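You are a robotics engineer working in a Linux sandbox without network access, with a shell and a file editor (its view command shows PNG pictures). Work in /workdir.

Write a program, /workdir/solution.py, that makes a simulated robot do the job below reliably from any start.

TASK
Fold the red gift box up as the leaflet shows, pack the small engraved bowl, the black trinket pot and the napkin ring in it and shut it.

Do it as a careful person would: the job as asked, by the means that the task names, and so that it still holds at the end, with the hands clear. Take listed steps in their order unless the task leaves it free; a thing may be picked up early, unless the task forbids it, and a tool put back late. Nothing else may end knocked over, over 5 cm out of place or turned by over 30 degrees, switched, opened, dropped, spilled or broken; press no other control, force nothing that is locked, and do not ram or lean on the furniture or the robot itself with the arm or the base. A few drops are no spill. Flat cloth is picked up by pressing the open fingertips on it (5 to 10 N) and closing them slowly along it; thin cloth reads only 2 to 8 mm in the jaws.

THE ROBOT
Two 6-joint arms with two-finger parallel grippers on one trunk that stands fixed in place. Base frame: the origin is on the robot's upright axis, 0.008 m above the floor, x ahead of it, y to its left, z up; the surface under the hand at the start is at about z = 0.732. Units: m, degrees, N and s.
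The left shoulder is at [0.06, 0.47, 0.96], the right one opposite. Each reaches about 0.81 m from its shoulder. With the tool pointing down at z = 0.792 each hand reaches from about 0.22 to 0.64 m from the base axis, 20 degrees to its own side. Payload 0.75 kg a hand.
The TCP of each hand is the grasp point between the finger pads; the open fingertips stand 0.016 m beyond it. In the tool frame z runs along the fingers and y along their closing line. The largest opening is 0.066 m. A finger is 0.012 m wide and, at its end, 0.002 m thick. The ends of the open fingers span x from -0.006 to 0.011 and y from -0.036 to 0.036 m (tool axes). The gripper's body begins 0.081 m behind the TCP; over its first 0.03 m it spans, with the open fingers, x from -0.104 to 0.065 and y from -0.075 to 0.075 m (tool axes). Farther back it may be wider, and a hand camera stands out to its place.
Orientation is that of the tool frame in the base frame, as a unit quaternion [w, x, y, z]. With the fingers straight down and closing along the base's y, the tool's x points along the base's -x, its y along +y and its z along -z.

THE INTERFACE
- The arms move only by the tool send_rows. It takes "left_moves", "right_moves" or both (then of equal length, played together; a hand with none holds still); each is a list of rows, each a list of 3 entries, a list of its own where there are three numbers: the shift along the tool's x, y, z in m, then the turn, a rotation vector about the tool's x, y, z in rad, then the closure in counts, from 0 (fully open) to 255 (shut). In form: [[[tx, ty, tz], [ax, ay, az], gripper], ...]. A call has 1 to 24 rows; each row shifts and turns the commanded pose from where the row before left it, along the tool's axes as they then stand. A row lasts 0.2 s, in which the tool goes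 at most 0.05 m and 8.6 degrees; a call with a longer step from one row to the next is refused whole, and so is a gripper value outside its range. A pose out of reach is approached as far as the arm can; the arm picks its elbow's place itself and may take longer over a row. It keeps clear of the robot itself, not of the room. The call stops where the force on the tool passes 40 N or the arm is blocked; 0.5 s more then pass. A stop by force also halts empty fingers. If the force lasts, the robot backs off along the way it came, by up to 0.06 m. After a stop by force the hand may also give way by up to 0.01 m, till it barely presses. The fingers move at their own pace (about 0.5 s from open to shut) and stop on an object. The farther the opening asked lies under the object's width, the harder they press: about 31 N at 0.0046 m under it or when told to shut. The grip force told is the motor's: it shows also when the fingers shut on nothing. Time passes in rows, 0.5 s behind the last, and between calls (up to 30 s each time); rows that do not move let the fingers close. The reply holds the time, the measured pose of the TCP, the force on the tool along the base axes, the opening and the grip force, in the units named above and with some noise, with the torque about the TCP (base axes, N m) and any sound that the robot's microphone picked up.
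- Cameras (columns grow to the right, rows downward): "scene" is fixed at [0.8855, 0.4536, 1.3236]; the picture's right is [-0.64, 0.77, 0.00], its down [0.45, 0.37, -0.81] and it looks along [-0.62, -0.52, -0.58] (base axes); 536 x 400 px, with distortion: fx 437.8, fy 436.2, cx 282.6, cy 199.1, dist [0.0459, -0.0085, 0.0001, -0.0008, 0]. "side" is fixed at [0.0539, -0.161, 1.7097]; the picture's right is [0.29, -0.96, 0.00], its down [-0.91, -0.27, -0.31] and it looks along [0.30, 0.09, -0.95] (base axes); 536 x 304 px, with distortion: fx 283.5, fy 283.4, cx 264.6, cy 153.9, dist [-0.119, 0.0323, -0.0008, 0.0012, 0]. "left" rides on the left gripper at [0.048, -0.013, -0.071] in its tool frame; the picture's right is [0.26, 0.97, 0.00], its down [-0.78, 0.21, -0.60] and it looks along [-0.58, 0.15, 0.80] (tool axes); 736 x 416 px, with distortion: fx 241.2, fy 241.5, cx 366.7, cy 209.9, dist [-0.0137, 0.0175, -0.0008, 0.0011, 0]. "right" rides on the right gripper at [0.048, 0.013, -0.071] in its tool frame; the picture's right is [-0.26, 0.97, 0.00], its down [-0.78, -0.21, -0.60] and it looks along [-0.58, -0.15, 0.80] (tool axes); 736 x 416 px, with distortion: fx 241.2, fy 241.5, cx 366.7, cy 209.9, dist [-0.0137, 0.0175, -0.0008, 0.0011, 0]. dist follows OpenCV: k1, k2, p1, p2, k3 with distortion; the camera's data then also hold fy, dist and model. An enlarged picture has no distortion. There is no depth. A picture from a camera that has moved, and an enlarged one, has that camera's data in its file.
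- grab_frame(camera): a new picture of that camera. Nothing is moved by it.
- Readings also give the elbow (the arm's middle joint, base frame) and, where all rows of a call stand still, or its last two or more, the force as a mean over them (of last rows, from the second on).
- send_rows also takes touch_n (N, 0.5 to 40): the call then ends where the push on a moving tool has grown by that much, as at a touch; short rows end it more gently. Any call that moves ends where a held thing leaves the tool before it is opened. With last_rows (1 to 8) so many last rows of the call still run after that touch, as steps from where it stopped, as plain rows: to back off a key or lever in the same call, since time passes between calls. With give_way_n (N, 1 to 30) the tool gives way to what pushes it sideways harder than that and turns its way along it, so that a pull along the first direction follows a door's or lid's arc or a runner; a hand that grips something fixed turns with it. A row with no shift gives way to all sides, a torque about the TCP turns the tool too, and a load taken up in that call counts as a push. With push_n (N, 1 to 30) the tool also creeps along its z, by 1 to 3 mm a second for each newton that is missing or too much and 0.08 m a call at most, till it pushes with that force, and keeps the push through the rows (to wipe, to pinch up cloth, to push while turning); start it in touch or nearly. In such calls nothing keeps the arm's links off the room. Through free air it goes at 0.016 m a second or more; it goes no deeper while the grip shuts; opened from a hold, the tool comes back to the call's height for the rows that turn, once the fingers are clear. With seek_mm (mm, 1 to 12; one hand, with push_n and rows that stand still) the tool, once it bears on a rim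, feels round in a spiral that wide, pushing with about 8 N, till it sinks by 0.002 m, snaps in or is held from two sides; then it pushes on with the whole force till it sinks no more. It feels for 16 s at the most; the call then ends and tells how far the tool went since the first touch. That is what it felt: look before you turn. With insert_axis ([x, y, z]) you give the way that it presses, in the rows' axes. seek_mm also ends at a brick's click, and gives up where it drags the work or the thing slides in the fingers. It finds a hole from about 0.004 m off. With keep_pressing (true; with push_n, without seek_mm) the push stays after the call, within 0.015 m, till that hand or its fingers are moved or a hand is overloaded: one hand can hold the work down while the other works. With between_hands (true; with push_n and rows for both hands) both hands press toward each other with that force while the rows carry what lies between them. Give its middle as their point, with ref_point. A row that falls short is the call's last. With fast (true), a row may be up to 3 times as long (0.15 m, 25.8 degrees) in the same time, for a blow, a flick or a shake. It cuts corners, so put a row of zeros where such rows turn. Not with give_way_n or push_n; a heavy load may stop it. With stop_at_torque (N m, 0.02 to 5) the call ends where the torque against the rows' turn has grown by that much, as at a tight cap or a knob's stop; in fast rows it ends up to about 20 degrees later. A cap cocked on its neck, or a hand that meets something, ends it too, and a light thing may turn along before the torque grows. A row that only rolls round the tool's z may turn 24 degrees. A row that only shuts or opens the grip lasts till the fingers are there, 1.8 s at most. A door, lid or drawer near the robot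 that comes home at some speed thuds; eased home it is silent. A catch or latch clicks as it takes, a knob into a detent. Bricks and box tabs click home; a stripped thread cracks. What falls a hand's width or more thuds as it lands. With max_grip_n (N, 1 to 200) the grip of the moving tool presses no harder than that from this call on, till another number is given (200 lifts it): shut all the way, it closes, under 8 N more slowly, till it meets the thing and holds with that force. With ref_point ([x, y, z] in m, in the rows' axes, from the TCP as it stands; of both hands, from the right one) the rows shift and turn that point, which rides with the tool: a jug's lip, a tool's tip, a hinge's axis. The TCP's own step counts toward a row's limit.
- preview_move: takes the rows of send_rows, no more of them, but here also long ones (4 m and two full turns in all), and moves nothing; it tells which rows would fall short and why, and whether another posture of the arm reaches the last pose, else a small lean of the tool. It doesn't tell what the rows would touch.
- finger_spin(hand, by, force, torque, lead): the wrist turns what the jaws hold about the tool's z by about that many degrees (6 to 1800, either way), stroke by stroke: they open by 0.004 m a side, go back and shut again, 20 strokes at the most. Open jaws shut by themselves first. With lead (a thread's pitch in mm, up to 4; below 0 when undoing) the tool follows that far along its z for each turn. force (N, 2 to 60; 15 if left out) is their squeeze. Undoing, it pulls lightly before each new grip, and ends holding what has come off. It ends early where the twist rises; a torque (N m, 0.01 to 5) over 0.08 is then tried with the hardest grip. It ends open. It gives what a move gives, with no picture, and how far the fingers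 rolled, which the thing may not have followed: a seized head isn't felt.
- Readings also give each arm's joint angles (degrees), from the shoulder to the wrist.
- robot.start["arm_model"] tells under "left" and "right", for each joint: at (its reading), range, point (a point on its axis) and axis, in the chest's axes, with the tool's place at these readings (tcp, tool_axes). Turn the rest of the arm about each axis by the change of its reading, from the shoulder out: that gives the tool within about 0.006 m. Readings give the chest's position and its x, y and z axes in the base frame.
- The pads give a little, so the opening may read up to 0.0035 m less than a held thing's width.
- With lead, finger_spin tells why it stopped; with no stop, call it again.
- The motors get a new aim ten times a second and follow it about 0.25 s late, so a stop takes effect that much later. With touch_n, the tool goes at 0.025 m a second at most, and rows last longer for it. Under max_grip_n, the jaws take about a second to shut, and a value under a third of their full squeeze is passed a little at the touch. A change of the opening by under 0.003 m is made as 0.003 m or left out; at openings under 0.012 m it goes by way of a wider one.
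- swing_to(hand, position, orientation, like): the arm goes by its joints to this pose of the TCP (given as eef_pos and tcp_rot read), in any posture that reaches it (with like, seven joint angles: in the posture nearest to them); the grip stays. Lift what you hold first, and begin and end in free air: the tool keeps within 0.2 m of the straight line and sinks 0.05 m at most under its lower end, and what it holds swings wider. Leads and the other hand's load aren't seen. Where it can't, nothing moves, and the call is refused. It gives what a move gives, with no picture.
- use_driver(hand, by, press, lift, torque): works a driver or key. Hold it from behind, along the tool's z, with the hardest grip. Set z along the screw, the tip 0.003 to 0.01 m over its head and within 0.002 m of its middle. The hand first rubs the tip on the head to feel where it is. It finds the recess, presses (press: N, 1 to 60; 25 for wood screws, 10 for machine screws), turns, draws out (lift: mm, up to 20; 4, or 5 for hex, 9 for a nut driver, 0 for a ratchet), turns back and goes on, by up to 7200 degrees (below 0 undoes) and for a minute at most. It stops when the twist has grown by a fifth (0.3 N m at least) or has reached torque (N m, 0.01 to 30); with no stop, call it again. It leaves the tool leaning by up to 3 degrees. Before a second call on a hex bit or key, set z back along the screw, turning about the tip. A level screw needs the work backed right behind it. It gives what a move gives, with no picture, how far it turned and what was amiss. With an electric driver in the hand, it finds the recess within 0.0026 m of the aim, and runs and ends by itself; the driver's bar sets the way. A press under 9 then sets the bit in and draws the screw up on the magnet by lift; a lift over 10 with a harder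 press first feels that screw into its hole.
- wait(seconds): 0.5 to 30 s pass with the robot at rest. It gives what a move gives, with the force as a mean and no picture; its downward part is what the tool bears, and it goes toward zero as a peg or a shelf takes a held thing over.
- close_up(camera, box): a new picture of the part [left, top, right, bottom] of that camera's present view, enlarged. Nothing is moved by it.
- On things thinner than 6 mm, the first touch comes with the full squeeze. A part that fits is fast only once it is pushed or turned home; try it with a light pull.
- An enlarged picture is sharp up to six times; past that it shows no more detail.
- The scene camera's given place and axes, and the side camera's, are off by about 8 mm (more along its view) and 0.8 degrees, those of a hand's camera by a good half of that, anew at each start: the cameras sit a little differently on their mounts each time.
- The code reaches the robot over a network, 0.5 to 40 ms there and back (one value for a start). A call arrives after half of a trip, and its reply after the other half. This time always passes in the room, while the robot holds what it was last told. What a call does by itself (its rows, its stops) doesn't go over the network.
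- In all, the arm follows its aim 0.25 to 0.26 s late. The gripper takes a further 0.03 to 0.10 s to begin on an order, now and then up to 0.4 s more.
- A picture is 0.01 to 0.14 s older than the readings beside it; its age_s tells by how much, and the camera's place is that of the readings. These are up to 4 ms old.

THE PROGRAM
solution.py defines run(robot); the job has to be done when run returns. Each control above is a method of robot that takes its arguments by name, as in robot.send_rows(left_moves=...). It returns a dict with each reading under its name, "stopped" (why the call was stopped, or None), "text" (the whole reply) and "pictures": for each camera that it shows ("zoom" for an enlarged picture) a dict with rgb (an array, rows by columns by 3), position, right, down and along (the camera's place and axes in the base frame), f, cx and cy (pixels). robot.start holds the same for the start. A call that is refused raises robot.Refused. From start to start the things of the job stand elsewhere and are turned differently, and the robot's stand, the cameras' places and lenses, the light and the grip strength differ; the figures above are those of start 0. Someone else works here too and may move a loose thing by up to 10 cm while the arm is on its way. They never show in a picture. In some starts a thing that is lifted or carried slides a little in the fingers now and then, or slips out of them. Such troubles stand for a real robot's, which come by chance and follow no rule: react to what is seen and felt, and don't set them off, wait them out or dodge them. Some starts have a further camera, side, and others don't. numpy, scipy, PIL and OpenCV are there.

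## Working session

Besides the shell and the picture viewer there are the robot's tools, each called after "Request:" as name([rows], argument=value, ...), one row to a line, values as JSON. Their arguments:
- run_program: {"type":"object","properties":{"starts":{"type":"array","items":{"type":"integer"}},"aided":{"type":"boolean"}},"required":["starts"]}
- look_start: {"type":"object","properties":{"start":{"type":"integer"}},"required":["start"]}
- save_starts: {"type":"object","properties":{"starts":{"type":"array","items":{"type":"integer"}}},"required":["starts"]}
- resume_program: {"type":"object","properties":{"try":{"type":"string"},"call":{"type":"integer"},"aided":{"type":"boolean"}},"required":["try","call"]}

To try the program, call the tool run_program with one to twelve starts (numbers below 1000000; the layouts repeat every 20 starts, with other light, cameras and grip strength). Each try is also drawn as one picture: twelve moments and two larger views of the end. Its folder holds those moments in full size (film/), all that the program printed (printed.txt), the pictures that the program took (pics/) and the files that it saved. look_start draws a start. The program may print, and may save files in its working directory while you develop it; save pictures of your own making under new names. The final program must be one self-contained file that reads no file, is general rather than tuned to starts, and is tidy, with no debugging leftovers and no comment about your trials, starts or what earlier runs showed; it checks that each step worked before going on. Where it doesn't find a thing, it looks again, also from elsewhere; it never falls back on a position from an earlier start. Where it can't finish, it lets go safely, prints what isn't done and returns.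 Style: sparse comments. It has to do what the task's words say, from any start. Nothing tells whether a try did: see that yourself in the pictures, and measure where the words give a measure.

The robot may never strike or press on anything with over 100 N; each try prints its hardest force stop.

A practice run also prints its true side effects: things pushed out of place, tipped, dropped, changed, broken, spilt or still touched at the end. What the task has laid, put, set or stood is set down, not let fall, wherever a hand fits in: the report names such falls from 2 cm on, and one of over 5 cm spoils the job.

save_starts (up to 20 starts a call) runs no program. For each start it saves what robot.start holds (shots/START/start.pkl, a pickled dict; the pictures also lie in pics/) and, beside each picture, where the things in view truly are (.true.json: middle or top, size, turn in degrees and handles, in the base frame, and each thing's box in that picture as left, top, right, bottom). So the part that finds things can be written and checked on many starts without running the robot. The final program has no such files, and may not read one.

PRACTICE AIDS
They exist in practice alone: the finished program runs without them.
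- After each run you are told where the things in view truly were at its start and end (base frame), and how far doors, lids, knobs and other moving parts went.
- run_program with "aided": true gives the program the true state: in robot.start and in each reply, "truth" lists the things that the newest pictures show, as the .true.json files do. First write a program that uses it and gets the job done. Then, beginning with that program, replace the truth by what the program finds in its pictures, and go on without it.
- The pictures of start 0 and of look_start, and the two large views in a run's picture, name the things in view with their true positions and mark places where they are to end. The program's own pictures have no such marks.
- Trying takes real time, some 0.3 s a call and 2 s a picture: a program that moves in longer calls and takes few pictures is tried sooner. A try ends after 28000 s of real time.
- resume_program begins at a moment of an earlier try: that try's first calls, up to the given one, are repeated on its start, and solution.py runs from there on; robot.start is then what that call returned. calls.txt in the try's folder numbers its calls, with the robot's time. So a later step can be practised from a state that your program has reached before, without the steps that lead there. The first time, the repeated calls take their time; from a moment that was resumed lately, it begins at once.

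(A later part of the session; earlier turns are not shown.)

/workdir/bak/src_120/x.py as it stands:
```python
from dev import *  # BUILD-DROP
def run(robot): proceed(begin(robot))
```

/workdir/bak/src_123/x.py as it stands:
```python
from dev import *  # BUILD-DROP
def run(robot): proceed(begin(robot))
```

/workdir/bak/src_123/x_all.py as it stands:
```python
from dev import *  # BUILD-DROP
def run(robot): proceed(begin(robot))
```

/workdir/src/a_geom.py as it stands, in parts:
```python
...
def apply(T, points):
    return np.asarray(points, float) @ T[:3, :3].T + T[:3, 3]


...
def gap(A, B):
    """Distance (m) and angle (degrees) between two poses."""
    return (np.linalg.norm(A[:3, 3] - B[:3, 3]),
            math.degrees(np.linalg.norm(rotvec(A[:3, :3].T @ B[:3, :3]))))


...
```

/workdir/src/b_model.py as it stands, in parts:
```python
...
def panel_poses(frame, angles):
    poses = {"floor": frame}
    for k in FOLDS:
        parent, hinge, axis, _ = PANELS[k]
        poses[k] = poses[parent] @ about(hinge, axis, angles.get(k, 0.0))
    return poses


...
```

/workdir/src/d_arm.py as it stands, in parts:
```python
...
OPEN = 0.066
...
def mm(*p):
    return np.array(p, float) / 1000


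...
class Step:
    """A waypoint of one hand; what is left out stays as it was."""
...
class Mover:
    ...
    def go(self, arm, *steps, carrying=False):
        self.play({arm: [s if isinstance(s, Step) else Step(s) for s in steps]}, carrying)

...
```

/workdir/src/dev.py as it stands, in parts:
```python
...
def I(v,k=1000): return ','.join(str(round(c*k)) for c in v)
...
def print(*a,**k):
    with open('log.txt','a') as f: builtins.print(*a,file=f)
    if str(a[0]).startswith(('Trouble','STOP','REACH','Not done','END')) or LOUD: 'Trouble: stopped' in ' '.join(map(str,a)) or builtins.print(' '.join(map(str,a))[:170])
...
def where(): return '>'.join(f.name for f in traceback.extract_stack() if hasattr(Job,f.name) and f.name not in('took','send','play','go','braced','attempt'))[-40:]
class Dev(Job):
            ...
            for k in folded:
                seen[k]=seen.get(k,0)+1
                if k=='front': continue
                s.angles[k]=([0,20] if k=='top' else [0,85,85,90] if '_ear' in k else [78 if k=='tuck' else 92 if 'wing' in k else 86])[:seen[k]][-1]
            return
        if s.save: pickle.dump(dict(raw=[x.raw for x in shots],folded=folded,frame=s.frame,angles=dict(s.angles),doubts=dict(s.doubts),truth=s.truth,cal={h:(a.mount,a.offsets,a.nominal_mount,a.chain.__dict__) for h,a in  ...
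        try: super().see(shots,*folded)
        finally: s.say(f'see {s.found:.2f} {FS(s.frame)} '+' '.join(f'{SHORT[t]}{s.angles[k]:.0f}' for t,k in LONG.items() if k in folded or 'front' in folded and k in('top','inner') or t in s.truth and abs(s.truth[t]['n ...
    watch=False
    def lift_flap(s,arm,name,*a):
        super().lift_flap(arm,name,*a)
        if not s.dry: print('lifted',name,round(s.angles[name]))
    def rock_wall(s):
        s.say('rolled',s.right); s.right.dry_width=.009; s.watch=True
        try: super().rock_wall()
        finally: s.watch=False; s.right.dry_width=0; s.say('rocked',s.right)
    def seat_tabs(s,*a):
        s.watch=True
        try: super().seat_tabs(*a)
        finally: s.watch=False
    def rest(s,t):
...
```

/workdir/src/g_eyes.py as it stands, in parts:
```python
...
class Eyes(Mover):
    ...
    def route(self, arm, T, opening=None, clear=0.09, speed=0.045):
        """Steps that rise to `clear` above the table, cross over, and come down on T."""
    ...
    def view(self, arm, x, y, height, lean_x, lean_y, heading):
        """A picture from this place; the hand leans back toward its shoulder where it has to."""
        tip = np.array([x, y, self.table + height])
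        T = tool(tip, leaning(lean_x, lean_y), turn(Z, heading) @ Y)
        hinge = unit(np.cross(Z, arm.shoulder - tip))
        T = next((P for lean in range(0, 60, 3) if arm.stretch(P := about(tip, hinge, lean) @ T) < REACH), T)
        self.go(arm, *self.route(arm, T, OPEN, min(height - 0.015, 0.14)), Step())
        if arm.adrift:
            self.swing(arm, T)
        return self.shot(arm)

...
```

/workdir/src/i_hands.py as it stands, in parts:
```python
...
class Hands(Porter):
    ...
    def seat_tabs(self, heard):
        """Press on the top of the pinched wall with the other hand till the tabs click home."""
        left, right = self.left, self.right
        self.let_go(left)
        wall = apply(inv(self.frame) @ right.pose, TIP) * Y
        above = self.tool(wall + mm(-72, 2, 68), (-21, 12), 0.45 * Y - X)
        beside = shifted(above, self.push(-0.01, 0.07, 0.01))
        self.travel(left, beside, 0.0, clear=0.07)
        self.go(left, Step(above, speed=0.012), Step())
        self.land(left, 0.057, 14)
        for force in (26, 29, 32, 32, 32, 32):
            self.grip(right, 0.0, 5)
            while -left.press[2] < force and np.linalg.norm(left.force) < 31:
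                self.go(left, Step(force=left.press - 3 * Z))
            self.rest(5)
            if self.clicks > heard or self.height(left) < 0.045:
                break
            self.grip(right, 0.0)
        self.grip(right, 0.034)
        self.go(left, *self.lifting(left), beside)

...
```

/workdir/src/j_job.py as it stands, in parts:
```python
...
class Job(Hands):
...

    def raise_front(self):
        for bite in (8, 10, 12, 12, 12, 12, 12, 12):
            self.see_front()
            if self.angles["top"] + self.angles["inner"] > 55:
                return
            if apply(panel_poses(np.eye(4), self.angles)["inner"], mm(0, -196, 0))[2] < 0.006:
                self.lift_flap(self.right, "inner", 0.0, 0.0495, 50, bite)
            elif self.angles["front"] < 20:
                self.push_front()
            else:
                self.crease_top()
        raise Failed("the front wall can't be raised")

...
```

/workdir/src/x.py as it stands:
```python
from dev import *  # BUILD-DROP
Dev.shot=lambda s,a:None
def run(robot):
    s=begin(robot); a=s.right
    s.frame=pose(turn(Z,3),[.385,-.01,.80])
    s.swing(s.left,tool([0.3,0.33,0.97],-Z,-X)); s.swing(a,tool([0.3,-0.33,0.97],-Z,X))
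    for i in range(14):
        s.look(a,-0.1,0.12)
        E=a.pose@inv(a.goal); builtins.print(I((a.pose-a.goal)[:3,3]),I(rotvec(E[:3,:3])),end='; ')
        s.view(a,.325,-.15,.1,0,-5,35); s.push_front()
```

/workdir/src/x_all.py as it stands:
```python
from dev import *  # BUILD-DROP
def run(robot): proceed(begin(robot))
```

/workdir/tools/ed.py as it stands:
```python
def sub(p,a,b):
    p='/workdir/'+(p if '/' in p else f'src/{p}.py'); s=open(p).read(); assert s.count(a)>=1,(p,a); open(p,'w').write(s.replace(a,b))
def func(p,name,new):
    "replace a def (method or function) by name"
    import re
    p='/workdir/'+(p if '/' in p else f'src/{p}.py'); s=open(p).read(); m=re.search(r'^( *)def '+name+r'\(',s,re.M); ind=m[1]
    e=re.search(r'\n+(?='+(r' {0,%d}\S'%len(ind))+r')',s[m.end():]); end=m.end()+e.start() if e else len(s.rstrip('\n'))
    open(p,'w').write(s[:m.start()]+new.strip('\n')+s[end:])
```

```bash
cd /workdir; PYTHONPATH=tools python3 - <<'EOF'
from ed import *
sub('g_eyes','''        self.go(arm, *self.route(arm, T, OPEN, min(height - 0.015, 0.14)), Step())
        if arm.adrift:''','''        self.go(arm, *self.route(arm, T, OPEN, min(height - 0.015, 0.14)), Step())
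        arm.adrift |= gap(arm.pose, T)[0] > 0.007
        if arm.adrift:''')
sub('j_job','''    def raise_front(self):
        for bite in (8, 10, 12, 12, 12, 12, 12, 12):''','''    def raise_front(self):
        lift = False
        for bite in (8, 10, 10, 12, 12, 12, 12, 12):''')
sub('j_job','''            if apply(panel_poses(np.eye(4), self.angles)["inner"], mm(0, -196, 0))[2] < 0.006:
''','''            edge = apply(panel_poses(np.eye(4), self.angles)["inner"], mm(0, -196, 0))[2]
            lift = edge < (0.006 if lift else 0.012)
            if lift:
''')
EOF
for r in 724 727; do grep -E "seat_tabs|SOUND|high|STOP|rest|rocked" runs/124_start$r/log.txt | cut -c1-175; echo; done; grep -h -i -E "trouble" runs/123_start*/printed.txt | cut -c1-200
```

```text
STOP 102 lay_out>bring>shove row 8 (left hand):  40 N
high 232 fold_flap>lift_flap>lift_flap right 20,11,25
high 233 fold_flap>lift_flap>lift_flap right 20,11,25
high 337 ld_front>raise_front>lift_flap>lift_flap left -2,11,32
SOUND heard: click, click
400 rocked r[16,-84,15] e[0,0,0] F[1,-1,-7][4,8,-7] w8 | F=90 I=100 T=81 box=374,-13,745y-1 fS=89 nS=89
403 .tabs>seat_tabs P0,0,0 l[-74,-83,68] e[-2,1,0] F[-2,1,0][-3,10,0] w0 r[15,-85,16] e[-2,-1,0] F[2,0,-7][4,6,-3] w8 | 
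404 .seat_tabs>land P0,0,-14 l[-75,-82,56] e[-2,3,-1] F[-2,2,-13][2,-4,20] w0 r[15,-85,16] e[-2,-2,0] F[2,0,-9][4,8,-6] w8 | box=372,-15,745y-1
405 .seat_tabs>grip P0,0,-14 l[-75,-82,56] e[-3,3,-1] F[-2,2,-11][3,-4,16] w0 r[15,-85,16] e[-2,-2,0] F[2,0,-9][4,6,-4] w9 | I=98 T=83
406 .tabs>seat_tabs P0,0,-17 l[-75,-82,56] e[-3,3,-1] F[-1,2,-15][5,-8,17] w0 r[14,-85,16] e[-2,-2,0] F[2,0,-8][3,6,-4] w9 | I=97 T=84
407 .tabs>seat_tabs P0,0,-20 l[-76,-81,56] e[-3,3,-2] F[-2,2,-17][6,-15,21] w0 r[14,-85,16] e[-2,-1,0] F[2,0,-8][3,6,-6] w9 | I=93 T=88
408 .tabs>seat_tabs P0,0,-23 l[-76,-81,55] e[-3,3,-2] F[-2,3,-18][4,-9,23] w0 r[14,-85,16] e[-3,-1,0] F[2,0,-7][3,6,-5] w9 | I=92 T=89 box=372,-14,745y-1
409 .tabs>seat_tabs P0,0,-26 l[-76,-81,55] e[-3,4,-2] F[-1,2,-21][5,-7,27] w0 r[14,-85,16] e[-3,-1,0] F[3,0,-9][2,6,-6] w9 | I=91 T=90
high 410 fold_front>seat_tabs>seat_tabs>rest>rest left 4,-6,33
410 .tabs>rest>rest P0,0,-26 l[-76,-81,55] e[-4,4,-2] F[-1,1,-23][4,-6,33] w0 r[13,-84,16] e[-3,-1,0] F[3,0,-7][2,6,-7] w9 | I=88 T=92 fS=90 nS=90
410 rest l[-76,-81,55] e[-4,4,-2] F[-1,1,-23][4,-6,33] w0 r[13,-84,16] e[-3,-1,0] F[3,0,-7][2,6,-7] w9 | 
411 .seat_tabs>grip P0,0,-26 l[-76,-80,55] e[-4,5,-2] F[-1,1,-20][3,-7,30] w0 r[15,-87,16] e[-2,-3,0] F[2,1,-9][3,5,-2] w34 | F=91 I=87
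412 .tabs>seat_tabs P0,0,0 l[-84,-15,77] e[-1,-1,-1] F[4,-3,-5][3,-8,-2] w0 r[15,-87,16] e[-2,-3,0] F[2,1,-9][3,4,-4] w34 | F=90 box=371,-12,745y-2

high 232 fold_flap>hold_and_see>hold>land right 16,17,24
high 332 ld_front>raise_front>lift_flap>lift_flap left 2,7,32
397 rocked r[22,-83,14] e[0,0,0] F[2,1,-11][-9,-7,6] w8 | F=90 I=110 T=70 box=385,-7,751y2 fS=88 nS=89
400 .tabs>seat_tabs P0,0,0 l[-73,-82,67] e[0,1,-2] F[-1,0,-1][-2,9,0] w0 r[22,-83,14] e[0,0,0] F[2,1,-12][-6,-3,5] w8 | T=71
401 .seat_tabs>land P0,0,-14 l[-73,-82,56] e[0,1,-1] F[0,0,-14][5,-10,20] w0 r[23,-83,14] e[0,0,0] F[2,1,-11][-5,-3,5] w8 | I=109
SOUND heard: click, click
402 .seat_tabs>grip P0,0,-14 l[-73,-81,55] e[0,2,-2] F[-1,1,-12][3,-3,15] w0 r[22,-83,13] e[0,0,-1] F[1,1,-10][-4,-1,3] w9 | I=100 T=81 fS=89
403 .tabs>seat_tabs P0,0,-17 l[-73,-81,55] e[0,2,-2] F[-1,1,-16][6,-14,22] w0 r[22,-83,13] e[0,0,-1] F[1,1,-10][-3,-1,3] w9 | I=98 T=82
404 .tabs>seat_tabs P0,0,-20 l[-73,-81,55] e[0,2,-3] F[-1,1,-18][6,-10,22] w0 r[22,-83,12] e[0,0,-2] F[1,1,-10][-4,0,3] w9 | I=96 T=84
405 .tabs>seat_tabs P0,0,-23 l[-73,-80,54] e[0,2,-3] F[-1,0,-21][6,-12,20] w0 r[22,-83,12] e[0,0,-2] F[1,1,-10][-4,1,4] w9 | I=95 T=86
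high 406 fold_front>seat_tabs>seat_tabs left 9,-19,29
406 .tabs>seat_tabs P0,0,-26 l[-73,-80,54] e[0,2,-3] F[-1,0,-24][9,-19,29] w0 r[22,-82,12] e[0,0,-2] F[1,0,-10][-4,-1,2] w9 | I=92 T=88 box=385,-6,751y2
high 407 fold_front>seat_tabs>seat_tabs>rest>rest left 7,-17,30
407 .tabs>rest>rest P0,0,-26 l[-73,-80,54] e[-1,3,-3] F[-1,1,-23][7,-17,30] w0 r[22,-82,11] e[0,0,-3] F[1,0,-8][-6,-2,3] w9 | I=90 T=91
407 rest l[-73,-80,54] e[-1,3,-3] F[-1,1,-23][7,-17,30] w0 r[22,-82,11] e[0,0,-3] F[1,0,-8][-6,-2,3] w9 | 
high 408 fold_front>seat_tabs>seat_tabs>grip left 7,-14,32
408 .seat_tabs>grip P0,0,-26 l[-73,-80,54] e[-1,3,-4] F[-1,1,-23][7,-14,32] w0 r[22,-82,12] e[-1,1,-2] F[1,0,-9][0,1,0] w34 | I=87 T=92 fS=90 nS=90
409 .tabs>seat_tabs P0,0,0 l[-81,-11,78] e[1,1,0] F[1,-2,-9][2,-7,-3] w0 r[22,-82,12] e[-1,1,-2] F[1,0,-8][1,0,0] w34 | 

Trouble: a thing isn't where it was
Trouble: stopped in row 7 (right hand): the held thing left the tool; the commanded pose is now the measured one
Trouble: stopped in row 7 (left hand): the force on the tool passed its limit at 40 N (the readings are from after the stop); the commanded pose is now the measured one
Trouble: the box isn't where it was
Trouble: a thing isn't where it was
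Trouble: a pose was out of reach
Trouble: a pose was out of reach
Trouble: a thing isn't where it was
```

```bash
cd /workdir; for f in runs/10[5-9]_*/log.txt runs/11[23]_*/log.txt runs/122_*/log.txt; do echo "$(echo $f | cut -c6-17) $(grep -E ' rest l' $f | sed -E 's/.* rest l\[([^]]*)\] e\[[^]]*\] F\[([^]]*)\]\[([^]]*)\].*/F\2 R\3/' | tr '\n' '|') $(grep END $f)"; done
```

```text
105_start400 F0,-2,-28 R7,-15,26|F2,-4,-33 R4,-10,29| END B=88 F=90 K=88 L=92 T=92
105_start401 F2,-4,-30 R5,-11,23|F2,-4,-32 R4,-14,29| END B=88 F=90 K=87 L=93 T=91
105_start403 F3,-5,-34 R3,-10,22| END B=88 F=90 K=87 L=92 T=91
105_start405 F0,-2,-9 R-2,4,21|F2,-5,-33 R4,-12,26| END B=88 F=90 K=86 L=94 T=91
105_start408 F-3,2,-14 R6,-14,31|F-3,2,-13 R6,-15,31| END B=88 F=90 K=87 L=93 T=94
105_start411 F-1,2,-20 R6,-15,32| END B=88 F=90 K=85 L=94 T=93
105_start414 F-3,3,-16 R6,-12,30| END B=88 F=90 K=85 L=94 T=93
105_start427 F1,-3,-25 R3,-6,23|F1,-3,-29 R3,-7,28| END B=88 F=90 K=86 L=94 T=91
106_start408  END F=90 K=77 T=94
108_start508  END 
109_start508  
112_start501 F1,-2,-25 R6,-16,26|F1,-3,-30 R3,-11,29| END B=88 F=90 K=86 L=93 T=92
112_start508 F-1,-1,-23 R5,-13,26|F-2,0,-20 R5,-10,29| END B=88 F=90 K=88 L=91 T=93
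112_start510 F0,0,-21 R6,-13,29|F0,0,-22 R6,-11,30| END B=88 F=90 K=88 L=92 T=93
112_start511 F2,-4,-26 R2,-2,22|F1,-3,-28 R6,-13,31| END B=88 F=90 K=86 L=94 T=93
112_start512 F-2,4,-15 R5,-11,30| END B=88 F=90 K=86 L=94 T=94
112_start513 F-1,0,-23 R3,-6,22|F0,0,-23 R4,-8,28| END B=88 F=90 K=87 L=93 T=92
113_start514 F0,-3,-17 R2,0,26|F-2,1,-16 R8,-16,29|F-3,2,-14 R7,-16,28| END B=88 F=90 K=85 L=94 T=93
113_start515 F-6,5,-1 R6,-6,18|F0,0,-22 R6,-13,31| END B=88 F=90 K=87 L=93 T=93
113_start516 F0,-5,-21 R4,0,20|F1,-3,-27 R5,-11,24|F-1,0,-26 R6,-15,29| END B=88 F=90 K=86 L=94 T=93
113_start517 F-3,4,-17 R8,-19,32| END B=88 F=90 K=86 L=94 T=94
113_start518 F-2,2,-18 R3,-6,33| END B=88 F=90 K=85 L=94 T=93
113_start519 F0,-1,-29 R6,-14,29|F-1,0,-25 R4,-12,32| END B=88 F=90 K=89 L=91 T=92
113_start620 F-1,1,-21 R8,-18,25|F-1,1,-21 R7,-16,30| END B=88 F=90 K=86 L=94 T=92
113_start622 F-2,4,-21 R6,-14,31| END B=88 F=90 K=85 L=95 T=94
113_start623 F3,-4,-32 R6,-14,27| END B=88 F=90 K=87 L=93 T=92
122_start710 F0,-4,-16 R4,-1,16|F0,-4,-15 R3,0,16|F-1,0,-21 R5,-10,26|F0,-2,-26 R2,-6,31| END B=88 F=90 K=88 L=92 T=94
122_start716 F-1,2,-16 R8,-17,25| END B=88 F=90 K=85 L=94 T=94
122_start717 F0,-1,-23 R4,-6,29|F1,-1,-3 R-1,3,0| END B=88 F=90 K=87 L=92 T=91
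```

```bash
cd /workdir; PYTHONPATH=tools python3 - <<'EOF'
from ed import *
sub('i_hands','for force in (26, 29, 32, 32, 32, 32):','for force in (23, 26, 29, 32, 32, 32):')
sub('i_hands','np.linalg.norm(left.force) < 31:','np.linalg.norm(left.force) < min(31, force + 5):')
sub('dev','''    watch=False
''','''    watch=False
    def swing(s,arm,T):
        if not s.dry and 'survey>swing' not in where(): print('SWING',s.robot.calls,where(),arm.hand,I((arm.pose-T)[:3,3]))
        super().swing(arm,T)
''')
EOF
cp src/x_all.py src/x.py; ./b 'range(20)' q 2>&1 | tail -n 8; rm -f log.txt; ./bb
```

```text
12 rows 4722
13 rows 4722
14 rows 4812
15 rows 4553
16 rows 4797
17 rows 4775
18 rows 4701
19 rows 4790
```

Request:
run_program(starts=[726,724,727,729,716,717], aided=true)

```text
start 726: the program ran to its end; ended at 1403 s after 674 calls; force stops 0; side effects: none; picture: runs/131_start726/film.png
truly, at the start (base frame, m): red gift box middle [0.381, 0.123, 0.739], turned -1.0 degrees; small engraved bowl middle [0.375, -0.149, 0.75], turned -117.0 degrees; red gift box inside top [0.381, 0.125, 0.741], turned -1.0 degrees; black trinket pot middle [0.471, -0.169, 0.749], turned 127.0 degrees; napkin ring middle [0.579, -0.065, 0.75], turned -116.0 degrees; red gift box left side middle [0.257, 0.125, 0.739], turned to 0.0 degrees (shut 90.0, open 0.0); red gift box front wall middle [0.379, 0.01, 0.739], turned to -0.0 degrees (shut 90.0, open 0.0); red gift box back wall middle [0.382, 0.237, 0.739], turned to -0.0 degrees (shut 90.0, open 0.0); red gift box left front ear middle [0.256, 0.012, 0.739], turned to -0.0 degrees (shut 90.0, open 0.0); red gift box left back ear middle [0.259, 0.237, 0.739], turned to 0.0 degrees (shut 90.0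, open 0.0); red gift box wall top middle [0.379, -0.02, 0.739], turned to -0.0 degrees (shut 90.0, open 0.0); red gift box inner wall middle [0.379, -0.049, 0.739], turned to -0.0 degrees (shut 90.0, open 0.0); red gift box right side middle [0.504, 0.122, 0.739], turned to 0.0 degrees (shut 90.0, open 0.0); red gift box right front ear middle [0.502, 0.01, 0.739], turned to -0.0 degrees (shut 90.0, open 0.0); red gift box right back ear middle [0.505, 0.235, 0.739], turned to 0.0 degrees (shut 90.0, open 0.0); red gift box lid middle [0.383, 0.345, 0.739], turned to 0.0 degrees (shut 90.0, open 0.0)
truly, at the end (base frame, m): red gift box middle [0.38, -0.102, 0.739], turned 1.0 degrees; small engraved bowl middle [0.378, -0.134, 0.753], turned 158.0 degrees; red gift box inside top [0.38, -0.1, 0.741], turned 1.0 degrees; black trinket pot middle [0.333, -0.08, 0.752], turned 83.0 degrees; napkin ring middle [0.432, -0.078, 0.753], turned -115.0 degrees; red gift box wall top middle [0.381, -0.186, 0.792], turned to 89.5 degrees (shut 90.0, open 0.0); red gift box left front ear middle [0.314, -0.186, 0.766], turned to 89.6 degrees (shut 90.0, open 0.0); red gift box front wall middle [0.381, -0.189, 0.766], turned to 89.5 degrees (shut 90.0, open 0.0); red gift box inner wall middle [0.381, -0.182, 0.766], turned to 89.7 degrees (shut 90.0, open 0.0); red gift box lid flap middle [0.381, -0.177, 0.768], turned to 86.7 degrees (shut 90.0, open 0.0); red gift box right front ear middle [0.448, -0.185, 0.766], turned to 89.6 degrees (shut 90.0, open 0.0); red gift box lid middle [0.38, -0.095, 0.791], turned to 93.1 degrees (shut 90.0, open 0.0); red gift box left side middle [0.283, -0.103, 0.766], turned to 90.1 degrees (shut 90.0, open 0.0); red gift box left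 lid wing middle [0.289, -0.099, 0.77], turned to 92.6 degrees (shut 90.0, open 0.0); red gift box right lid wing middle [0.47, -0.097, 0.77], turned to 93.1 degrees (shut 90.0, open 0.0); red gift box right side middle [0.476, -0.101, 0.766], turned to 89.6 degrees (shut 90.0, open 0.0)
truly, parts that move: red gift box left side turns from 90 (shut) to 0 (open) degrees: 0 at the start, 0 to 146.6 on the way, 90.1 at the end; red gift box front wall turns from 90 (shut) to 0 (open) degrees: -0 at the start, -0 to 90.5 on the way, 89.5 at the end; red gift box back wall turns from 90 (shut) to 0 (open) degrees: -0 at the start, -0.8 to 90.5 on the way, 87.7 at the end; red gift box left front ear turns from 90 (shut) to 0 (open) degrees: -0 at the start, -27.9 to 146.4 on the way, 89.6 at the end; red gift box left back ear turns from 90 (shut) to 0 (open) degrees: 0 at the start, -27.9 to 145.8 on the way, 89.5 at the end; red gift box wall top turns from 90 (shut) to 0 (open) degrees: -0 at the start, -1.4 to 101.6 on the way, 89.5 at the end; red gift box inner wall turns from 90 (shut) to 0 (open) degrees: -0 at the start, -0 to 100 on the way, 89.7 at the end; red gift box right side turns from 90 (shut) to 0 (open) degrees: 0 at the start, 0 to 142.9 on the way, 89.6 at the end
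STOP 350 fold_front>roll_front row 1 (right hand): the held thing left the tool
END B=88 F=90 K=87 L=93 T=90

start 724: the program ran to its end; ended at 1423 s after 676 calls; force stops 0; side effects: none; picture: runs/131_start724/film.png
truly, at the start (base frame, m): red gift box middle [0.415, 0.158, 0.745], turned 16.0 degrees; small engraved bowl middle [0.299, -0.177, 0.756], turned -69.0 degrees; red gift box inside top [0.414, 0.16, 0.746], turned 16.0 degrees; black trinket pot middle [0.413, -0.122, 0.754], turned -136.0 degrees; napkin ring middle [0.62, -0.077, 0.755], turned -170.0 degrees; red gift box back wall middle [0.384, 0.267, 0.745], turned to -0.0 degrees (shut 90.0, open 0.0); red gift box left back ear middle [0.265, 0.232, 0.745], turned to 0.0 degrees (shut 90.0, open 0.0); red gift box left side middle [0.296, 0.124, 0.745], turned to 0.0 degrees (shut 90.0, open 0.0); red gift box left front ear middle [0.327, 0.016, 0.745], turned to -0.0 degrees (shut 90.0, open 0.0); red gift box inner wall middle [0.462, -0.008, 0.745], turned to -0.0 degrees (shut 90.0, open 0.0); red gift box lid middle [0.354, 0.371, 0.745], turned to 0.0 degrees (shut 90.0, open 0.0); red gift box right back ear middle [0.502, 0.3, 0.745], turned to 0.0 degrees (shut 90.0, open 0.0); red gift box wall top middle [0.454, 0.02, 0.745], turned to -0.0 degrees (shut 90.0, open 0.0); red gift box right side middle [0.533, 0.192, 0.745], turned to 0.0 degrees (shut 90.0, open 0.0); red gift box front wall middle [0.446, 0.049, 0.745], turned to -0.0 degrees (shut 90.0, open 0.0); red gift box left lid wing middle [0.245, 0.343, 0.745], turned to 0.0 degrees (shut 90.0, open 0.0)
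truly, at the end (base frame, m): red gift box middle [0.377, -0.108, 0.745], turned 0.0 degrees; small engraved bowl middle [0.382, -0.141, 0.759], turned 23.0 degrees; red gift box inside top [0.377, -0.107, 0.746], turned 0.0 degrees; black trinket pot middle [0.33, -0.084, 0.757], turned 176.0 degrees; napkin ring middle [0.429, -0.087, 0.758], turned -127.0 degrees; red gift box wall top middle [0.377, -0.192, 0.798], turned to 90.0 degrees (shut 90.0, open 0.0); red gift box left front ear middle [0.309, -0.191, 0.772], turned to 89.6 degrees (shut 90.0, open 0.0); red gift box front wall middle [0.377, -0.195, 0.772], turned to 89.5 degrees (shut 90.0, open 0.0); red gift box lid flap middle [0.377, -0.184, 0.777], turned to 87.9 degrees (shut 90.0, open 0.0); red gift box inner wall middle [0.377, -0.188, 0.772], turned to 89.2 degrees (shut 90.0, open 0.0); red gift box right front ear middle [0.444, -0.192, 0.772], turned to 89.6 degrees (shut 90.0, open 0.0); red gift box left lid wing middle [0.286, -0.105, 0.778], turned to 91.4 degrees (shut 90.0, open 0.0); red gift box left side middle [0.28, -0.108, 0.772], turned to 89.7 degrees (shut 90.0, open 0.0); red gift box lid middle [0.377, -0.101, 0.799], turned to 91.8 degrees (shut 90.0, open 0.0); red gift box right lid wing middle [0.468, -0.105, 0.778], turned to 93.9 degrees (shut 90.0, open 0.0); red gift box right side middle [0.474, -0.108, 0.772], turned to 89.6 degrees (shut 90.0, open 0.0)
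truly, parts that move: red gift box back wall turns from 90 (shut) to 0 (open) degrees: -0 at the start, -1.2 to 90.5 on the way, 87.7 at the end; red gift box left back ear turns from 90 (shut) to 0 (open) degrees: 0 at the start, -23 to 151.5 on the way, 90 at the end; red gift box left side turns from 90 (shut) to 0 (open) degrees: 0 at the start, 0 to 144.5 on the way, 89.7 at the end; red gift box left front ear turns from 90 (shut) to 0 (open) degrees: -0 at the start, -23 to 145.3 on the way, 89.6 at the end; red gift box inner wall turns from 90 (shut) to 0 (open) degrees: -0 at the start, -0 to 109.9 on the way, 89.2 at the end; red gift box lid turns from 90 (shut) to 0 (open) degrees: 0 at the start, -0.9 to 91.9 on the way, 91.8 at the end; red gift box right back ear turns from 90 (shut) to 0 (open) degrees: 0 at the start, -23.6 to 158.1 on the way, 90.5 at the end; red gift box wall top turns from 90 (shut) to 0 (open) degrees: -0 at the start, -0 to 101.9 on the way, 90 at the end
STOP 353 fold_front>roll_front row 2 (right hand): the held thing left the tool
END B=88 F=90 K=88 L=92 T=90

start 727: the program ran to its end; ended at 1378 s after 659 calls; force stops 0; side effects: none; picture: runs/131_start727/film.png
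truly, at the start (base frame, m): red gift box middle [0.428, 0.134, 0.751], turned 0.0 degrees; small engraved bowl middle [0.379, -0.136, 0.761], turned -74.0 degrees; red gift box inside top [0.428, 0.136, 0.752], turned 0.0 degrees; black trinket pot middle [0.472, -0.155, 0.761], turned -124.0 degrees; napkin ring middle [0.607, -0.096, 0.761], turned -65.0 degrees; red gift box back wall middle [0.427, 0.247, 0.751], turned to -0.0 degrees (shut 90.0, open 0.0); red gift box left back ear middle [0.304, 0.246, 0.751], turned to 0.0 degrees (shut 90.0, open 0.0); red gift box left side middle [0.305, 0.133, 0.751], turned to 0.0 degrees (shut 90.0, open 0.0); red gift box lid middle [0.426, 0.355, 0.751], turned to 0.0 degrees (shut 90.0, open 0.0); red gift box left lid wing middle [0.314, 0.358, 0.751], turned to 0.0 degrees (shut 90.0, open 0.0); red gift box front wall middle [0.429, 0.021, 0.751], turned to -0.0 degrees (shut 90.0, open 0.0); red gift box left front ear middle [0.306, 0.021, 0.751], turned to -0.0 degrees (shut 90.0, open 0.0); red gift box right back ear middle [0.55, 0.248, 0.751], turned to 0.0 degrees (shut 90.0, open 0.0); red gift box right side middle [0.551, 0.135, 0.751], turned to 0.0 degrees (shut 90.0, open 0.0); red gift box wall top middle [0.429, -0.009, 0.751], turned to -0.0 degrees (shut 90.0, open 0.0); red gift box inner wall middle [0.429, -0.038, 0.751], turned to -0.0 degrees (shut 90.0, open 0.0)
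truly, at the end (base frame, m): red gift box middle [0.38, -0.11, 0.751], turned 0.0 degrees; small engraved bowl middle [0.379, -0.137, 0.764], turned -171.0 degrees; red gift box inside top [0.38, -0.108, 0.752], turned 0.0 degrees; black trinket pot middle [0.334, -0.086, 0.764], turned -123.0 degrees; napkin ring middle [0.431, -0.084, 0.764], turned -38.0 degrees; red gift box wall top middle [0.38, -0.194, 0.804], turned to 89.2 degrees (shut 90.0, open 0.0); red gift box left front ear middle [0.313, -0.194, 0.778], turned to 89.6 degrees (shut 90.0, open 0.0); red gift box front wall middle [0.38, -0.197, 0.777], turned to 89.5 degrees (shut 90.0, open 0.0); red gift box lid flap middle [0.38, -0.185, 0.783], turned to 87.8 degrees (shut 90.0, open 0.0); red gift box inner wall middle [0.38, -0.19, 0.778], turned to 90.0 degrees (shut 90.0, open 0.0); red gift box right front ear middle [0.448, -0.193, 0.778], turned to 89.6 degrees (shut 90.0, open 0.0); red gift box left lid wing middle [0.289, -0.107, 0.784], turned to 93.9 degrees (shut 90.0, open 0.0); red gift box lid middle [0.38, -0.103, 0.804], turned to 91.9 degrees (shut 90.0, open 0.0); red gift box left side middle [0.283, -0.111, 0.777], turned to 89.6 degrees (shut 90.0, open 0.0); red gift box right lid wing middle [0.47, -0.106, 0.784], turned to 94.0 degrees (shut 90.0, open 0.0); red gift box right side middle [0.476, -0.109, 0.777], turned to 89.6 degrees (shut 90.0, open 0.0)
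truly, parts that move: red gift box back wall turns from 90 (shut) to 0 (open) degrees: -0 at the start, -0.9 to 90.5 on the way, 87.6 at the end; red gift box left back ear turns from 90 (shut) to 0 (open) degrees: 0 at the start, -27.9 to 146.3 on the way, 89.5 at the end; red gift box left side turns from 90 (shut) to 0 (open) degrees: 0 at the start, 0 to 146.7 on the way, 89.6 at the end; red gift box lid turns from 90 (shut) to 0 (open) degrees: 0 at the start, -0.9 to 91.9 on the way, 91.9 at the end; red gift box left lid wing turns from 90 (shut) to 0 (open) degrees: 0 at the start, 0 to 160.2 on the way, 93.9 at the end; red gift box front wall turns from 90 (shut) to 0 (open) degrees: -0 at the start, -0 to 90.5 on the way, 89.5 at the end; red gift box left front ear turns from 90 (shut) to 0 (open) degrees: -0 at the start, -27.9 to 146.8 on the way, 89.6 at the end; red gift box right back ear turns from 90 (shut) to 0 (open) degrees: 0 at the start, -26.9 to 147.9 on the way, 89.5 at the end
END B=88 F=90 K=88 L=92 T=89

start 729: the program ran to its end; ended at 1378 s after 667 calls; force stops 0; side effects: none; picture: runs/131_start729/film.png
truly, at the start (base frame, m): red gift box middle [0.425, 0.116, 0.738], turned -10.0 degrees; small engraved bowl middle [0.384, -0.183, 0.749], turned 156.0 degrees; red gift box inside top [0.425, 0.117, 0.74], turned -10.0 degrees; black trinket pot middle [0.457, -0.283, 0.749], turned -170.0 degrees; napkin ring middle [0.514, -0.188, 0.749], turned -57.0 degrees; red gift box left side middle [0.304, 0.138, 0.738], turned to 0.0 degrees (shut 90.0, open 0.0); red gift box left front ear middle [0.284, 0.027, 0.738], turned to -0.0 degrees (shut 90.0, open 0.0); red gift box front wall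 middle [0.405, 0.004, 0.738], turned to -0.0 degrees (shut 90.0, open 0.0); red gift box wall top middle [0.399, -0.025, 0.738], turned to -0.0 degrees (shut 90.0, open 0.0); red gift box inner wall middle [0.394, -0.054, 0.738], turned to -0.0 degrees (shut 90.0, open 0.0); red gift box left back ear middle [0.324, 0.248, 0.738], turned to 0.0 degrees (shut 90.0, open 0.0); red gift box back wall middle [0.445, 0.227, 0.738], turned to -0.0 degrees (shut 90.0, open 0.0); red gift box right side middle [0.546, 0.093, 0.738], turned to 0.0 degrees (shut 90.0, open 0.0); red gift box right front ear middle [0.526, -0.017, 0.738], turned to -0.0 degrees (shut 90.0, open 0.0); red gift box right back ear middle [0.566, 0.204, 0.738], turned to 0.0 degrees (shut 90.0, open 0.0); red gift box left lid wing middle [0.355, 0.357, 0.738], turned to 0.0 degrees (shut 90.0, open 0.0)
truly, at the end (base frame, m): red gift box middle [0.386, -0.12, 0.738], turned -1.0 degrees; small engraved bowl middle [0.384, -0.152, 0.752], turned 145.0 degrees; red gift box inside top [0.386, -0.118, 0.74], turned -1.0 degrees; black trinket pot middle [0.338, -0.094, 0.752], turned 146.0 degrees; napkin ring middle [0.435, -0.095, 0.752], turned -71.0 degrees; red gift box wall top middle [0.384, -0.203, 0.792], turned to 90.3 degrees (shut 90.0, open 0.0); red gift box left front ear middle [0.317, -0.202, 0.765], turned to 89.6 degrees (shut 90.0, open 0.0); red gift box front wall middle [0.384, -0.206, 0.765], turned to 89.5 degrees (shut 90.0, open 0.0); red gift box inner wall middle [0.384, -0.199, 0.765], turned to 88.9 degrees (shut 90.0, open 0.0); red gift box lid flap middle [0.384, -0.195, 0.763], turned to 85.6 degrees (shut 90.0, open 0.0); red gift box right front ear middle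 [0.451, -0.204, 0.765], turned to 89.6 degrees (shut 90.0, open 0.0); red gift box left side middle [0.289, -0.118, 0.765], turned to 89.7 degrees (shut 90.0, open 0.0); red gift box left lid wing middle [0.295, -0.114, 0.767], turned to 92.2 degrees (shut 90.0, open 0.0); red gift box lid middle [0.386, -0.113, 0.788], turned to 94.2 degrees (shut 90.0, open 0.0); red gift box right lid wing middle [0.476, -0.117, 0.767], turned to 93.4 degrees (shut 90.0, open 0.0); red gift box right side middle [0.482, -0.121, 0.765], turned to 89.6 degrees (shut 90.0, open 0.0)
truly, parts that move: red gift box left side turns from 90 (shut) to 0 (open) degrees: 0 at the start, 0 to 146.8 on the way, 89.7 at the end; red gift box left front ear turns from 90 (shut) to 0 (open) degrees: -0 at the start, -27.9 to 147.3 on the way, 89.6 at the end; red gift box front wall turns from 90 (shut) to 0 (open) degrees: -0 at the start, -0 to 90.5 on the way, 89.5 at the end; red gift box wall top turns from 90 (shut) to 0 (open) degrees: -0 at the start, -1.7 to 101.5 on the way, 90.3 at the end; red gift box inner wall turns from 90 (shut) to 0 (open) degrees: -0 at the start, -0 to 112.7 on the way, 88.9 at the end; red gift box left back ear turns from 90 (shut) to 0 (open) degrees: 0 at the start, -27.9 to 145 on the way, 89.5 at the end; red gift box back wall turns from 90 (shut) to 0 (open) degrees: -0 at the start, -1 to 90.5 on the way, 88.1 at the end; red gift box right side turns from 90 (shut) to 0 (open) degrees: 0 at the start, 0 to 145.3 on the way, 89.6 at the end
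STOP 354 fold_front>roll_front row 1 (right hand): the held thing left the tool
END B=88 F=90 K=86 L=94 T=90

start 716: the program ran to its end; ended at 1399 s after 673 calls; force stops 0; side effects: none; picture: runs/131_start716/film.png
truly, at the start (base frame, m): red gift box middle [0.346, 0.193, 0.745], turned -2.0 degrees; small engraved bowl middle [0.309, -0.2, 0.755], turned -93.0 degrees; red gift box inside top [0.346, 0.195, 0.747], turned -2.0 degrees; black trinket pot middle [0.556, -0.229, 0.756], turned 6.0 degrees; napkin ring middle [0.494, -0.062, 0.757], turned -151.0 degrees; red gift box inner wall middle [0.34, 0.021, 0.745], turned to -0.0 degrees (shut 90.0, open 0.0); red gift box wall top middle [0.341, 0.05, 0.745], turned to -0.0 degrees (shut 90.0, open 0.0); red gift box front wall middle [0.342, 0.08, 0.745], turned to -0.0 degrees (shut 90.0, open 0.0); red gift box left front ear middle [0.219, 0.085, 0.745], turned to -0.0 degrees (shut 90.0, open 0.0); red gift box left side middle [0.223, 0.198, 0.745], turned to 0.0 degrees (shut 90.0, open 0.0); red gift box right front ear middle [0.465, 0.076, 0.745], turned to -0.0 degrees (shut 90.0, open 0.0); red gift box right side middle [0.469, 0.189, 0.745], turned to 0.0 degrees (shut 90.0, open 0.0); red gift box back wall middle [0.35, 0.306, 0.745], turned to -0.0 degrees (shut 90.0, open 0.0); red gift box left back ear middle [0.227, 0.31, 0.745], turned to 0.0 degrees (shut 90.0, open 0.0); red gift box right back ear middle [0.473, 0.301, 0.745], turned to 0.0 degrees (shut 90.0, open 0.0); red gift box lid middle [0.354, 0.414, 0.745], turned to 0.0 degrees (shut 90.0, open 0.0)
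truly, at the end (base frame, m): red gift box middle [0.378, -0.115, 0.745], turned -1.0 degrees; small engraved bowl middle [0.383, -0.149, 0.758], turned -15.0 degrees; red gift box inside top [0.378, -0.113, 0.747], turned -1.0 degrees; black trinket pot middle [0.43, -0.089, 0.759], turned -24.0 degrees; napkin ring middle [0.325, -0.087, 0.76], turned 163.0 degrees; red gift box wall top middle [0.377, -0.198, 0.798], turned to 88.7 degrees (shut 90.0, open 0.0); red gift box left front ear middle [0.31, -0.198, 0.772], turned to 89.6 degrees (shut 90.0, open 0.0); red gift box front wall middle [0.377, -0.202, 0.772], turned to 89.5 degrees (shut 90.0, open 0.0); red gift box inner wall middle [0.377, -0.195, 0.772], turned to 90.6 degrees (shut 90.0, open 0.0); red gift box lid flap middle [0.377, -0.19, 0.772], turned to 86.1 degrees (shut 90.0, open 0.0); red gift box right front ear middle [0.444, -0.199, 0.772], turned to 89.6 degrees (shut 90.0, open 0.0); red gift box left side middle [0.281, -0.114, 0.772], turned to 89.6 degrees (shut 90.0, open 0.0); red gift box left lid wing middle [0.287, -0.11, 0.775], turned to 92.5 degrees (shut 90.0, open 0.0); red gift box lid middle [0.378, -0.108, 0.796], turned to 93.7 degrees (shut 90.0, open 0.0); red gift box right lid wing middle [0.469, -0.112, 0.775], turned to 91.8 degrees (shut 90.0, open 0.0); red gift box right side middle [0.475, -0.116, 0.772], turned to 89.6 degrees (shut 90.0, open 0.0)
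truly, parts that move: red gift box inner wall turns from 90 (shut) to 0 (open) degrees: -0 at the start, -0 to 112.6 on the way, 90.6 at the end; red gift box wall top turns from 90 (shut) to 0 (open) degrees: -0 at the start, -2 to 97.8 on the way, 88.7 at the end; red gift box front wall turns from 90 (shut) to 0 (open) degrees: -0 at the start, -0 to 90.5 on the way, 89.5 at the end; red gift box left front ear turns from 90 (shut) to 0 (open) degrees: -0 at the start, -28.4 to 147.7 on the way, 89.6 at the end; red gift box left side turns from 90 (shut) to 0 (open) degrees: 0 at the start, 0 to 147 on the way, 89.6 at the end; red gift box right front ear turns from 90 (shut) to 0 (open) degrees: -0 at the start, -23.6 to 151.2 on the way, 89.6 at the end; red gift box right side turns from 90 (shut) to 0 (open) degrees: 0 at the start, 0 to 144.8 on the way, 89.6 at the end; red gift box back wall turns from 90 (shut) to 0 (open) degrees: -0 at the start, -0.6 to 90.5 on the way, 87.7 at the end
STOP 352 fold_front>roll_front row 1 (right hand): the held thing left the tool
END B=88 F=90 K=86 L=94 T=89

start 717: the program ran to its end; ended at 1363 s after 662 calls; force stops 0; side effects: none; picture: runs/131_start717/film.png
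truly, at the start (base frame, m): red gift box middle [0.443, 0.056, 0.749], turned 3.0 degrees; small engraved bowl middle [0.28, -0.258, 0.76], turned -167.0 degrees; red gift box inside top [0.443, 0.058, 0.75], turned 3.0 degrees; black trinket pot middle [0.314, -0.156, 0.759], turned -75.0 degrees; napkin ring middle [0.606, -0.182, 0.76], turned -163.0 degrees; red gift box left side middle [0.32, 0.049, 0.749], turned to 0.0 degrees (shut 90.0, open 0.0); red gift box left front ear middle [0.327, -0.063, 0.749], turned to -0.0 degrees (shut 90.0, open 0.0); red gift box left back ear middle [0.314, 0.161, 0.749], turned to 0.0 degrees (shut 90.0, open 0.0); red gift box front wall middle [0.45, -0.057, 0.749], turned to -0.0 degrees (shut 90.0, open 0.0); red gift box back wall middle [0.436, 0.169, 0.749], turned to -0.0 degrees (shut 90.0, open 0.0); red gift box wall top middle [0.452, -0.087, 0.749], turned to -0.0 degrees (shut 90.0, open 0.0); red gift box inner wall middle [0.453, -0.116, 0.749], turned to -0.0 degrees (shut 90.0, open 0.0); red gift box right side middle [0.566, 0.063, 0.749], turned to 0.0 degrees (shut 90.0, open 0.0); red gift box left lid wing middle [0.317, 0.274, 0.749], turned to 0.0 degrees (shut 90.0, open 0.0); red gift box right front ear middle [0.573, -0.049, 0.749], turned to -0.0 degrees (shut 90.0, open 0.0); red gift box right back ear middle [0.559, 0.176, 0.749], turned to 0.0 degrees (shut 90.0, open 0.0)
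truly, at the end (base frame, m): red gift box middle [0.382, -0.111, 0.749], turned 1.0 degrees; small engraved bowl middle [0.382, -0.14, 0.763], turned 177.0 degrees; red gift box inside top [0.382, -0.11, 0.75], turned 1.0 degrees; black trinket pot middle [0.333, -0.086, 0.762], turned -119.0 degrees; napkin ring middle [0.43, -0.084, 0.763], turned -178.0 degrees; red gift box wall top middle [0.384, -0.195, 0.802], turned to 89.3 degrees (shut 90.0, open 0.0); red gift box left front ear middle [0.316, -0.196, 0.775], turned to 89.6 degrees (shut 90.0, open 0.0); red gift box front wall middle [0.384, -0.198, 0.775], turned to 89.5 degrees (shut 90.0, open 0.0); red gift box inner wall middle [0.384, -0.191, 0.776], turned to 89.9 degrees (shut 90.0, open 0.0); red gift box lid flap middle [0.383, -0.186, 0.776], turned to 86.3 degrees (shut 90.0, open 0.0); red gift box right front ear middle [0.451, -0.194, 0.775], turned to 89.6 degrees (shut 90.0, open 0.0); red gift box left side middle [0.286, -0.113, 0.775], turned to 89.6 degrees (shut 90.0, open 0.0); red gift box left lid wing middle [0.291, -0.109, 0.779], turned to 92.4 degrees (shut 90.0, open 0.0); red gift box lid middle [0.382, -0.104, 0.8], turned to 93.5 degrees (shut 90.0, open 0.0); red gift box right lid wing middle [0.473, -0.106, 0.779], turned to 94.2 degrees (shut 90.0, open 0.0); red gift box right side middle [0.479, -0.11, 0.775], turned to 89.6 degrees (shut 90.0, open 0.0)
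truly, parts that move: red gift box left side turns from 90 (shut) to 0 (open) degrees: 0 at the start, 0 to 145.5 on the way, 89.6 at the end; red gift box left front ear turns from 90 (shut) to 0 (open) degrees: -0 at the start, -25.7 to 146.1 on the way, 89.6 at the end; red gift box left back ear turns from 90 (shut) to 0 (open) degrees: 0 at the start, -25.6 to 146.8 on the way, 89.5 at the end; red gift box front wall turns from 90 (shut) to 0 (open) degrees: -0 at the start, -0 to 90.5 on the way, 89.5 at the end; red gift box back wall turns from 90 (shut) to 0 (open) degrees: -0 at the start, -1.1 to 90.5 on the way, 87.7 at the end; red gift box wall top turns from 90 (shut) to 0 (open) degrees: -0 at the start, -1.8 to 100.8 on the way, 89.3 at the end; red gift box inner wall turns from 90 (shut) to 0 (open) degrees: -0 at the start, -0 to 110.2 on the way, 89.9 at the end; red gift box right side turns from 90 (shut) to 0 (open) degrees: 0 at the start, 0 to 145.7 on the way, 89.6 at the end
STOP 341 fold_front>roll_front row 1 (right hand): the held thing left the tool
END B=88 F=90 K=86 L=94 T=89
```

```bash
cd /workdir; for f in runs/131_*/log.txt; do echo "== $f"; grep -E "SWING|high|Trouble|lifted| rest l|SOUND" $f | sed -E 's/ rest l\[([^]]*)\] e\[[^]]*\] F\[([^]]*)\]\[([^]]*)\].*/ F\2 R\3/' | cut -c1-90 | tr '\n' ';'; echo; done; ./bfinal; cp solution.py bak/final_132.py; mkdir -p bak/src_132; cp src/*.py bak/src_132/; diff bak/final_123.py solution.py; awk 'length>130' solution.py | wc -l
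```

```text
== runs/131_start716/log.txt
lifted far_side 15;high 201 fold_flap>lift_flap>lift_flap right 18,10,26;lifted near_side 15;lifted inner 20;SOUND heard: click, click;368 F1,-2,-27 R4,-9,21;SWING 371 fold_front>look>view>swing left 3,0,13;SWING 375 fold_front>see_front>look>view>swing right 1,1,10;lifted far_wing 19;lifted near_wing 18;lifted tuck 17;
== runs/131_start717/log.txt
lifted far_side 15;high 186 fold_flap>lift_flap>lift_flap right 19,10,25;lifted near_side 13;lifted inner 21;348 F1,-4,-23 R3,0,18;SOUND heard: click, click;362 F1,-3,-26 R4,-11,22;SWING 365 fold_front>look>view>swing left -1,0,9;SWING 369 fold_front>see_front>look>view>swing right 0,0,11;lifted far_wing 13;high 456 fold_flap>lift_flap>lift_flap right 20,12,25;lifted near_wing 20;lifted tuck 18;
== runs/131_start724/log.txt
lifted far_side 11;high 200 fold_flap>lift_flap>lift_flap right 18,8,28;lifted near_side 9;high 294 ld_front>raise_front>lift_flap>lift_flap left -3,13,34;lifted inner 21;SOUND heard: click, click;368 F0,-1,-22 R4,-12,23;SWING 371 fold_front>look>view>swing left 1,-1,11;SWING 375 fold_front>see_front>look>view>swing right 0,1,13;lifted far_wing 9;high 474 fold_flap>lift_flap>lift_flap right -5,-6,32;lifted near_wing 22;high 475 fold_flap>hold_and_see>look>view right -4,-7,33;lifted tuck 19;
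== runs/131_start726/log.txt
lifted far_side 10;lifted near_side 8;lifted inner 23;357 F-1,0,-8 R4,0,18;SOUND heard: click, click;371 F0,-2,-21 R4,-6,20;SWING 374 fold_front>look>view>swing left 2,-3,11;SWING 378 fold_front>see_front>look>view>swing right 2,1,11;lifted far_wing 8;high 465 fold_flap>lift_flap>lift_flap right 20,16,24;lifted near_wing 18;lifted tuck 16;
== runs/131_start727/log.txt
high 158 fold_flap>lift_flap>lift_flap right -9,-3,32;lifted far_side 16;high 203 fold_flap>lift_flap>lift_flap right 20,10,25;lifted near_side 17;high 295 ld_front>raise_front>lift_flap>lift_flap left 1,10,33;lifted inner 24;SOUND heard: click, click;369 F-1,1,-15 R7,-10,21;lifted far_wing 15;high 449 fold_flap>lift_flap>lift_flap right 22,18,22;lifted near_wing 18;lifted tuck 19;
== runs/131_start729/log.txt
lifted far_side 16;lifted near_side 16;lifted inner 25;SOUND heard: click, click;370 F5,-10,-37 R2,-10,20;SWING 373 fold_front>look>view>swing left -1,-2,10;SWING 377 fold_front>see_front>look>view>swing right 2,0,12;lifted far_wing 15;lifted near_wing 18;lifted tuck 19;
1712 solution.py
399a400,406
>     def row_to(self, T, opening):
>         """The row that takes the command to T, in the controller's steps of 0.1 mm and 0.01 degrees so that it can't drift."""
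>         way = inv(self.command) @ T
>         shift, spin = np.round(way[:3, 3], 4), np.radians(np.round(np.degrees(rotvec(way[:3, :3])), 2))
>         self.command = self.command @ twist(np.r_[shift, spin])
>         return [shift.tolist(), spin.tolist(), round(255 * (1 - opening / OPEN))]
> 
487,489c494
<                 there = between(arm.command, T, 1 / parts)
<                 row, arm.command = inv(arm.command) @ there, there
<                 rows[arm].append([row[:3, 3].tolist(), rotvec(row[:3, :3]).tolist(), round(255 * (1 - opening / OPEN))])
---
>                 rows[arm].append(arm.row_to(between(arm.command, T, 1 / parts), opening))
500,501c505
<         row = [[0, 0, 0], [0, 0, 0], round(255 * (1 - opening / OPEN))]
<         self.took(self.robot.send_rows(**{arm.hand + "_moves": [row] * 2}, max_grip_n=most))
---
>         self.took(self.robot.send_rows(**{arm.hand + "_moves": [arm.row_to(arm.command, opening)] * 2}, max_grip_n=most))
894a899
>         arm.adrift |= gap(arm.pose, T)[0] > 0.007
1371c1376
<         for force in (26, 29, 32, 32, 32, 32):
---
>         for force in (23, 26, 29, 32, 32, 32):
1373c1378
<             while -left.press[2] < force and np.linalg.norm(left.force) < 31:
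---
>             while -left.press[2] < force and np.linalg.norm(left.force) < min(31, force + 5):
1563c1568,1569
<         for bite in (8, 10, 12, 12, 12, 12, 12, 12):
---
>         lift = False
>         for bite in (8, 10, 10, 12, 12, 12, 12, 12):
1567c1573,1575
<             if apply(panel_poses(np.eye(4), self.angles)["inner"], mm(0, -196, 0))[2] < 0.006:
---
>             edge = apply(panel_poses(np.eye(4), self.angles)["inner"], mm(0, -196, 0))[2]
>             lift = edge < (0.006 if lift else 0.012)
>             if lift:
0
```

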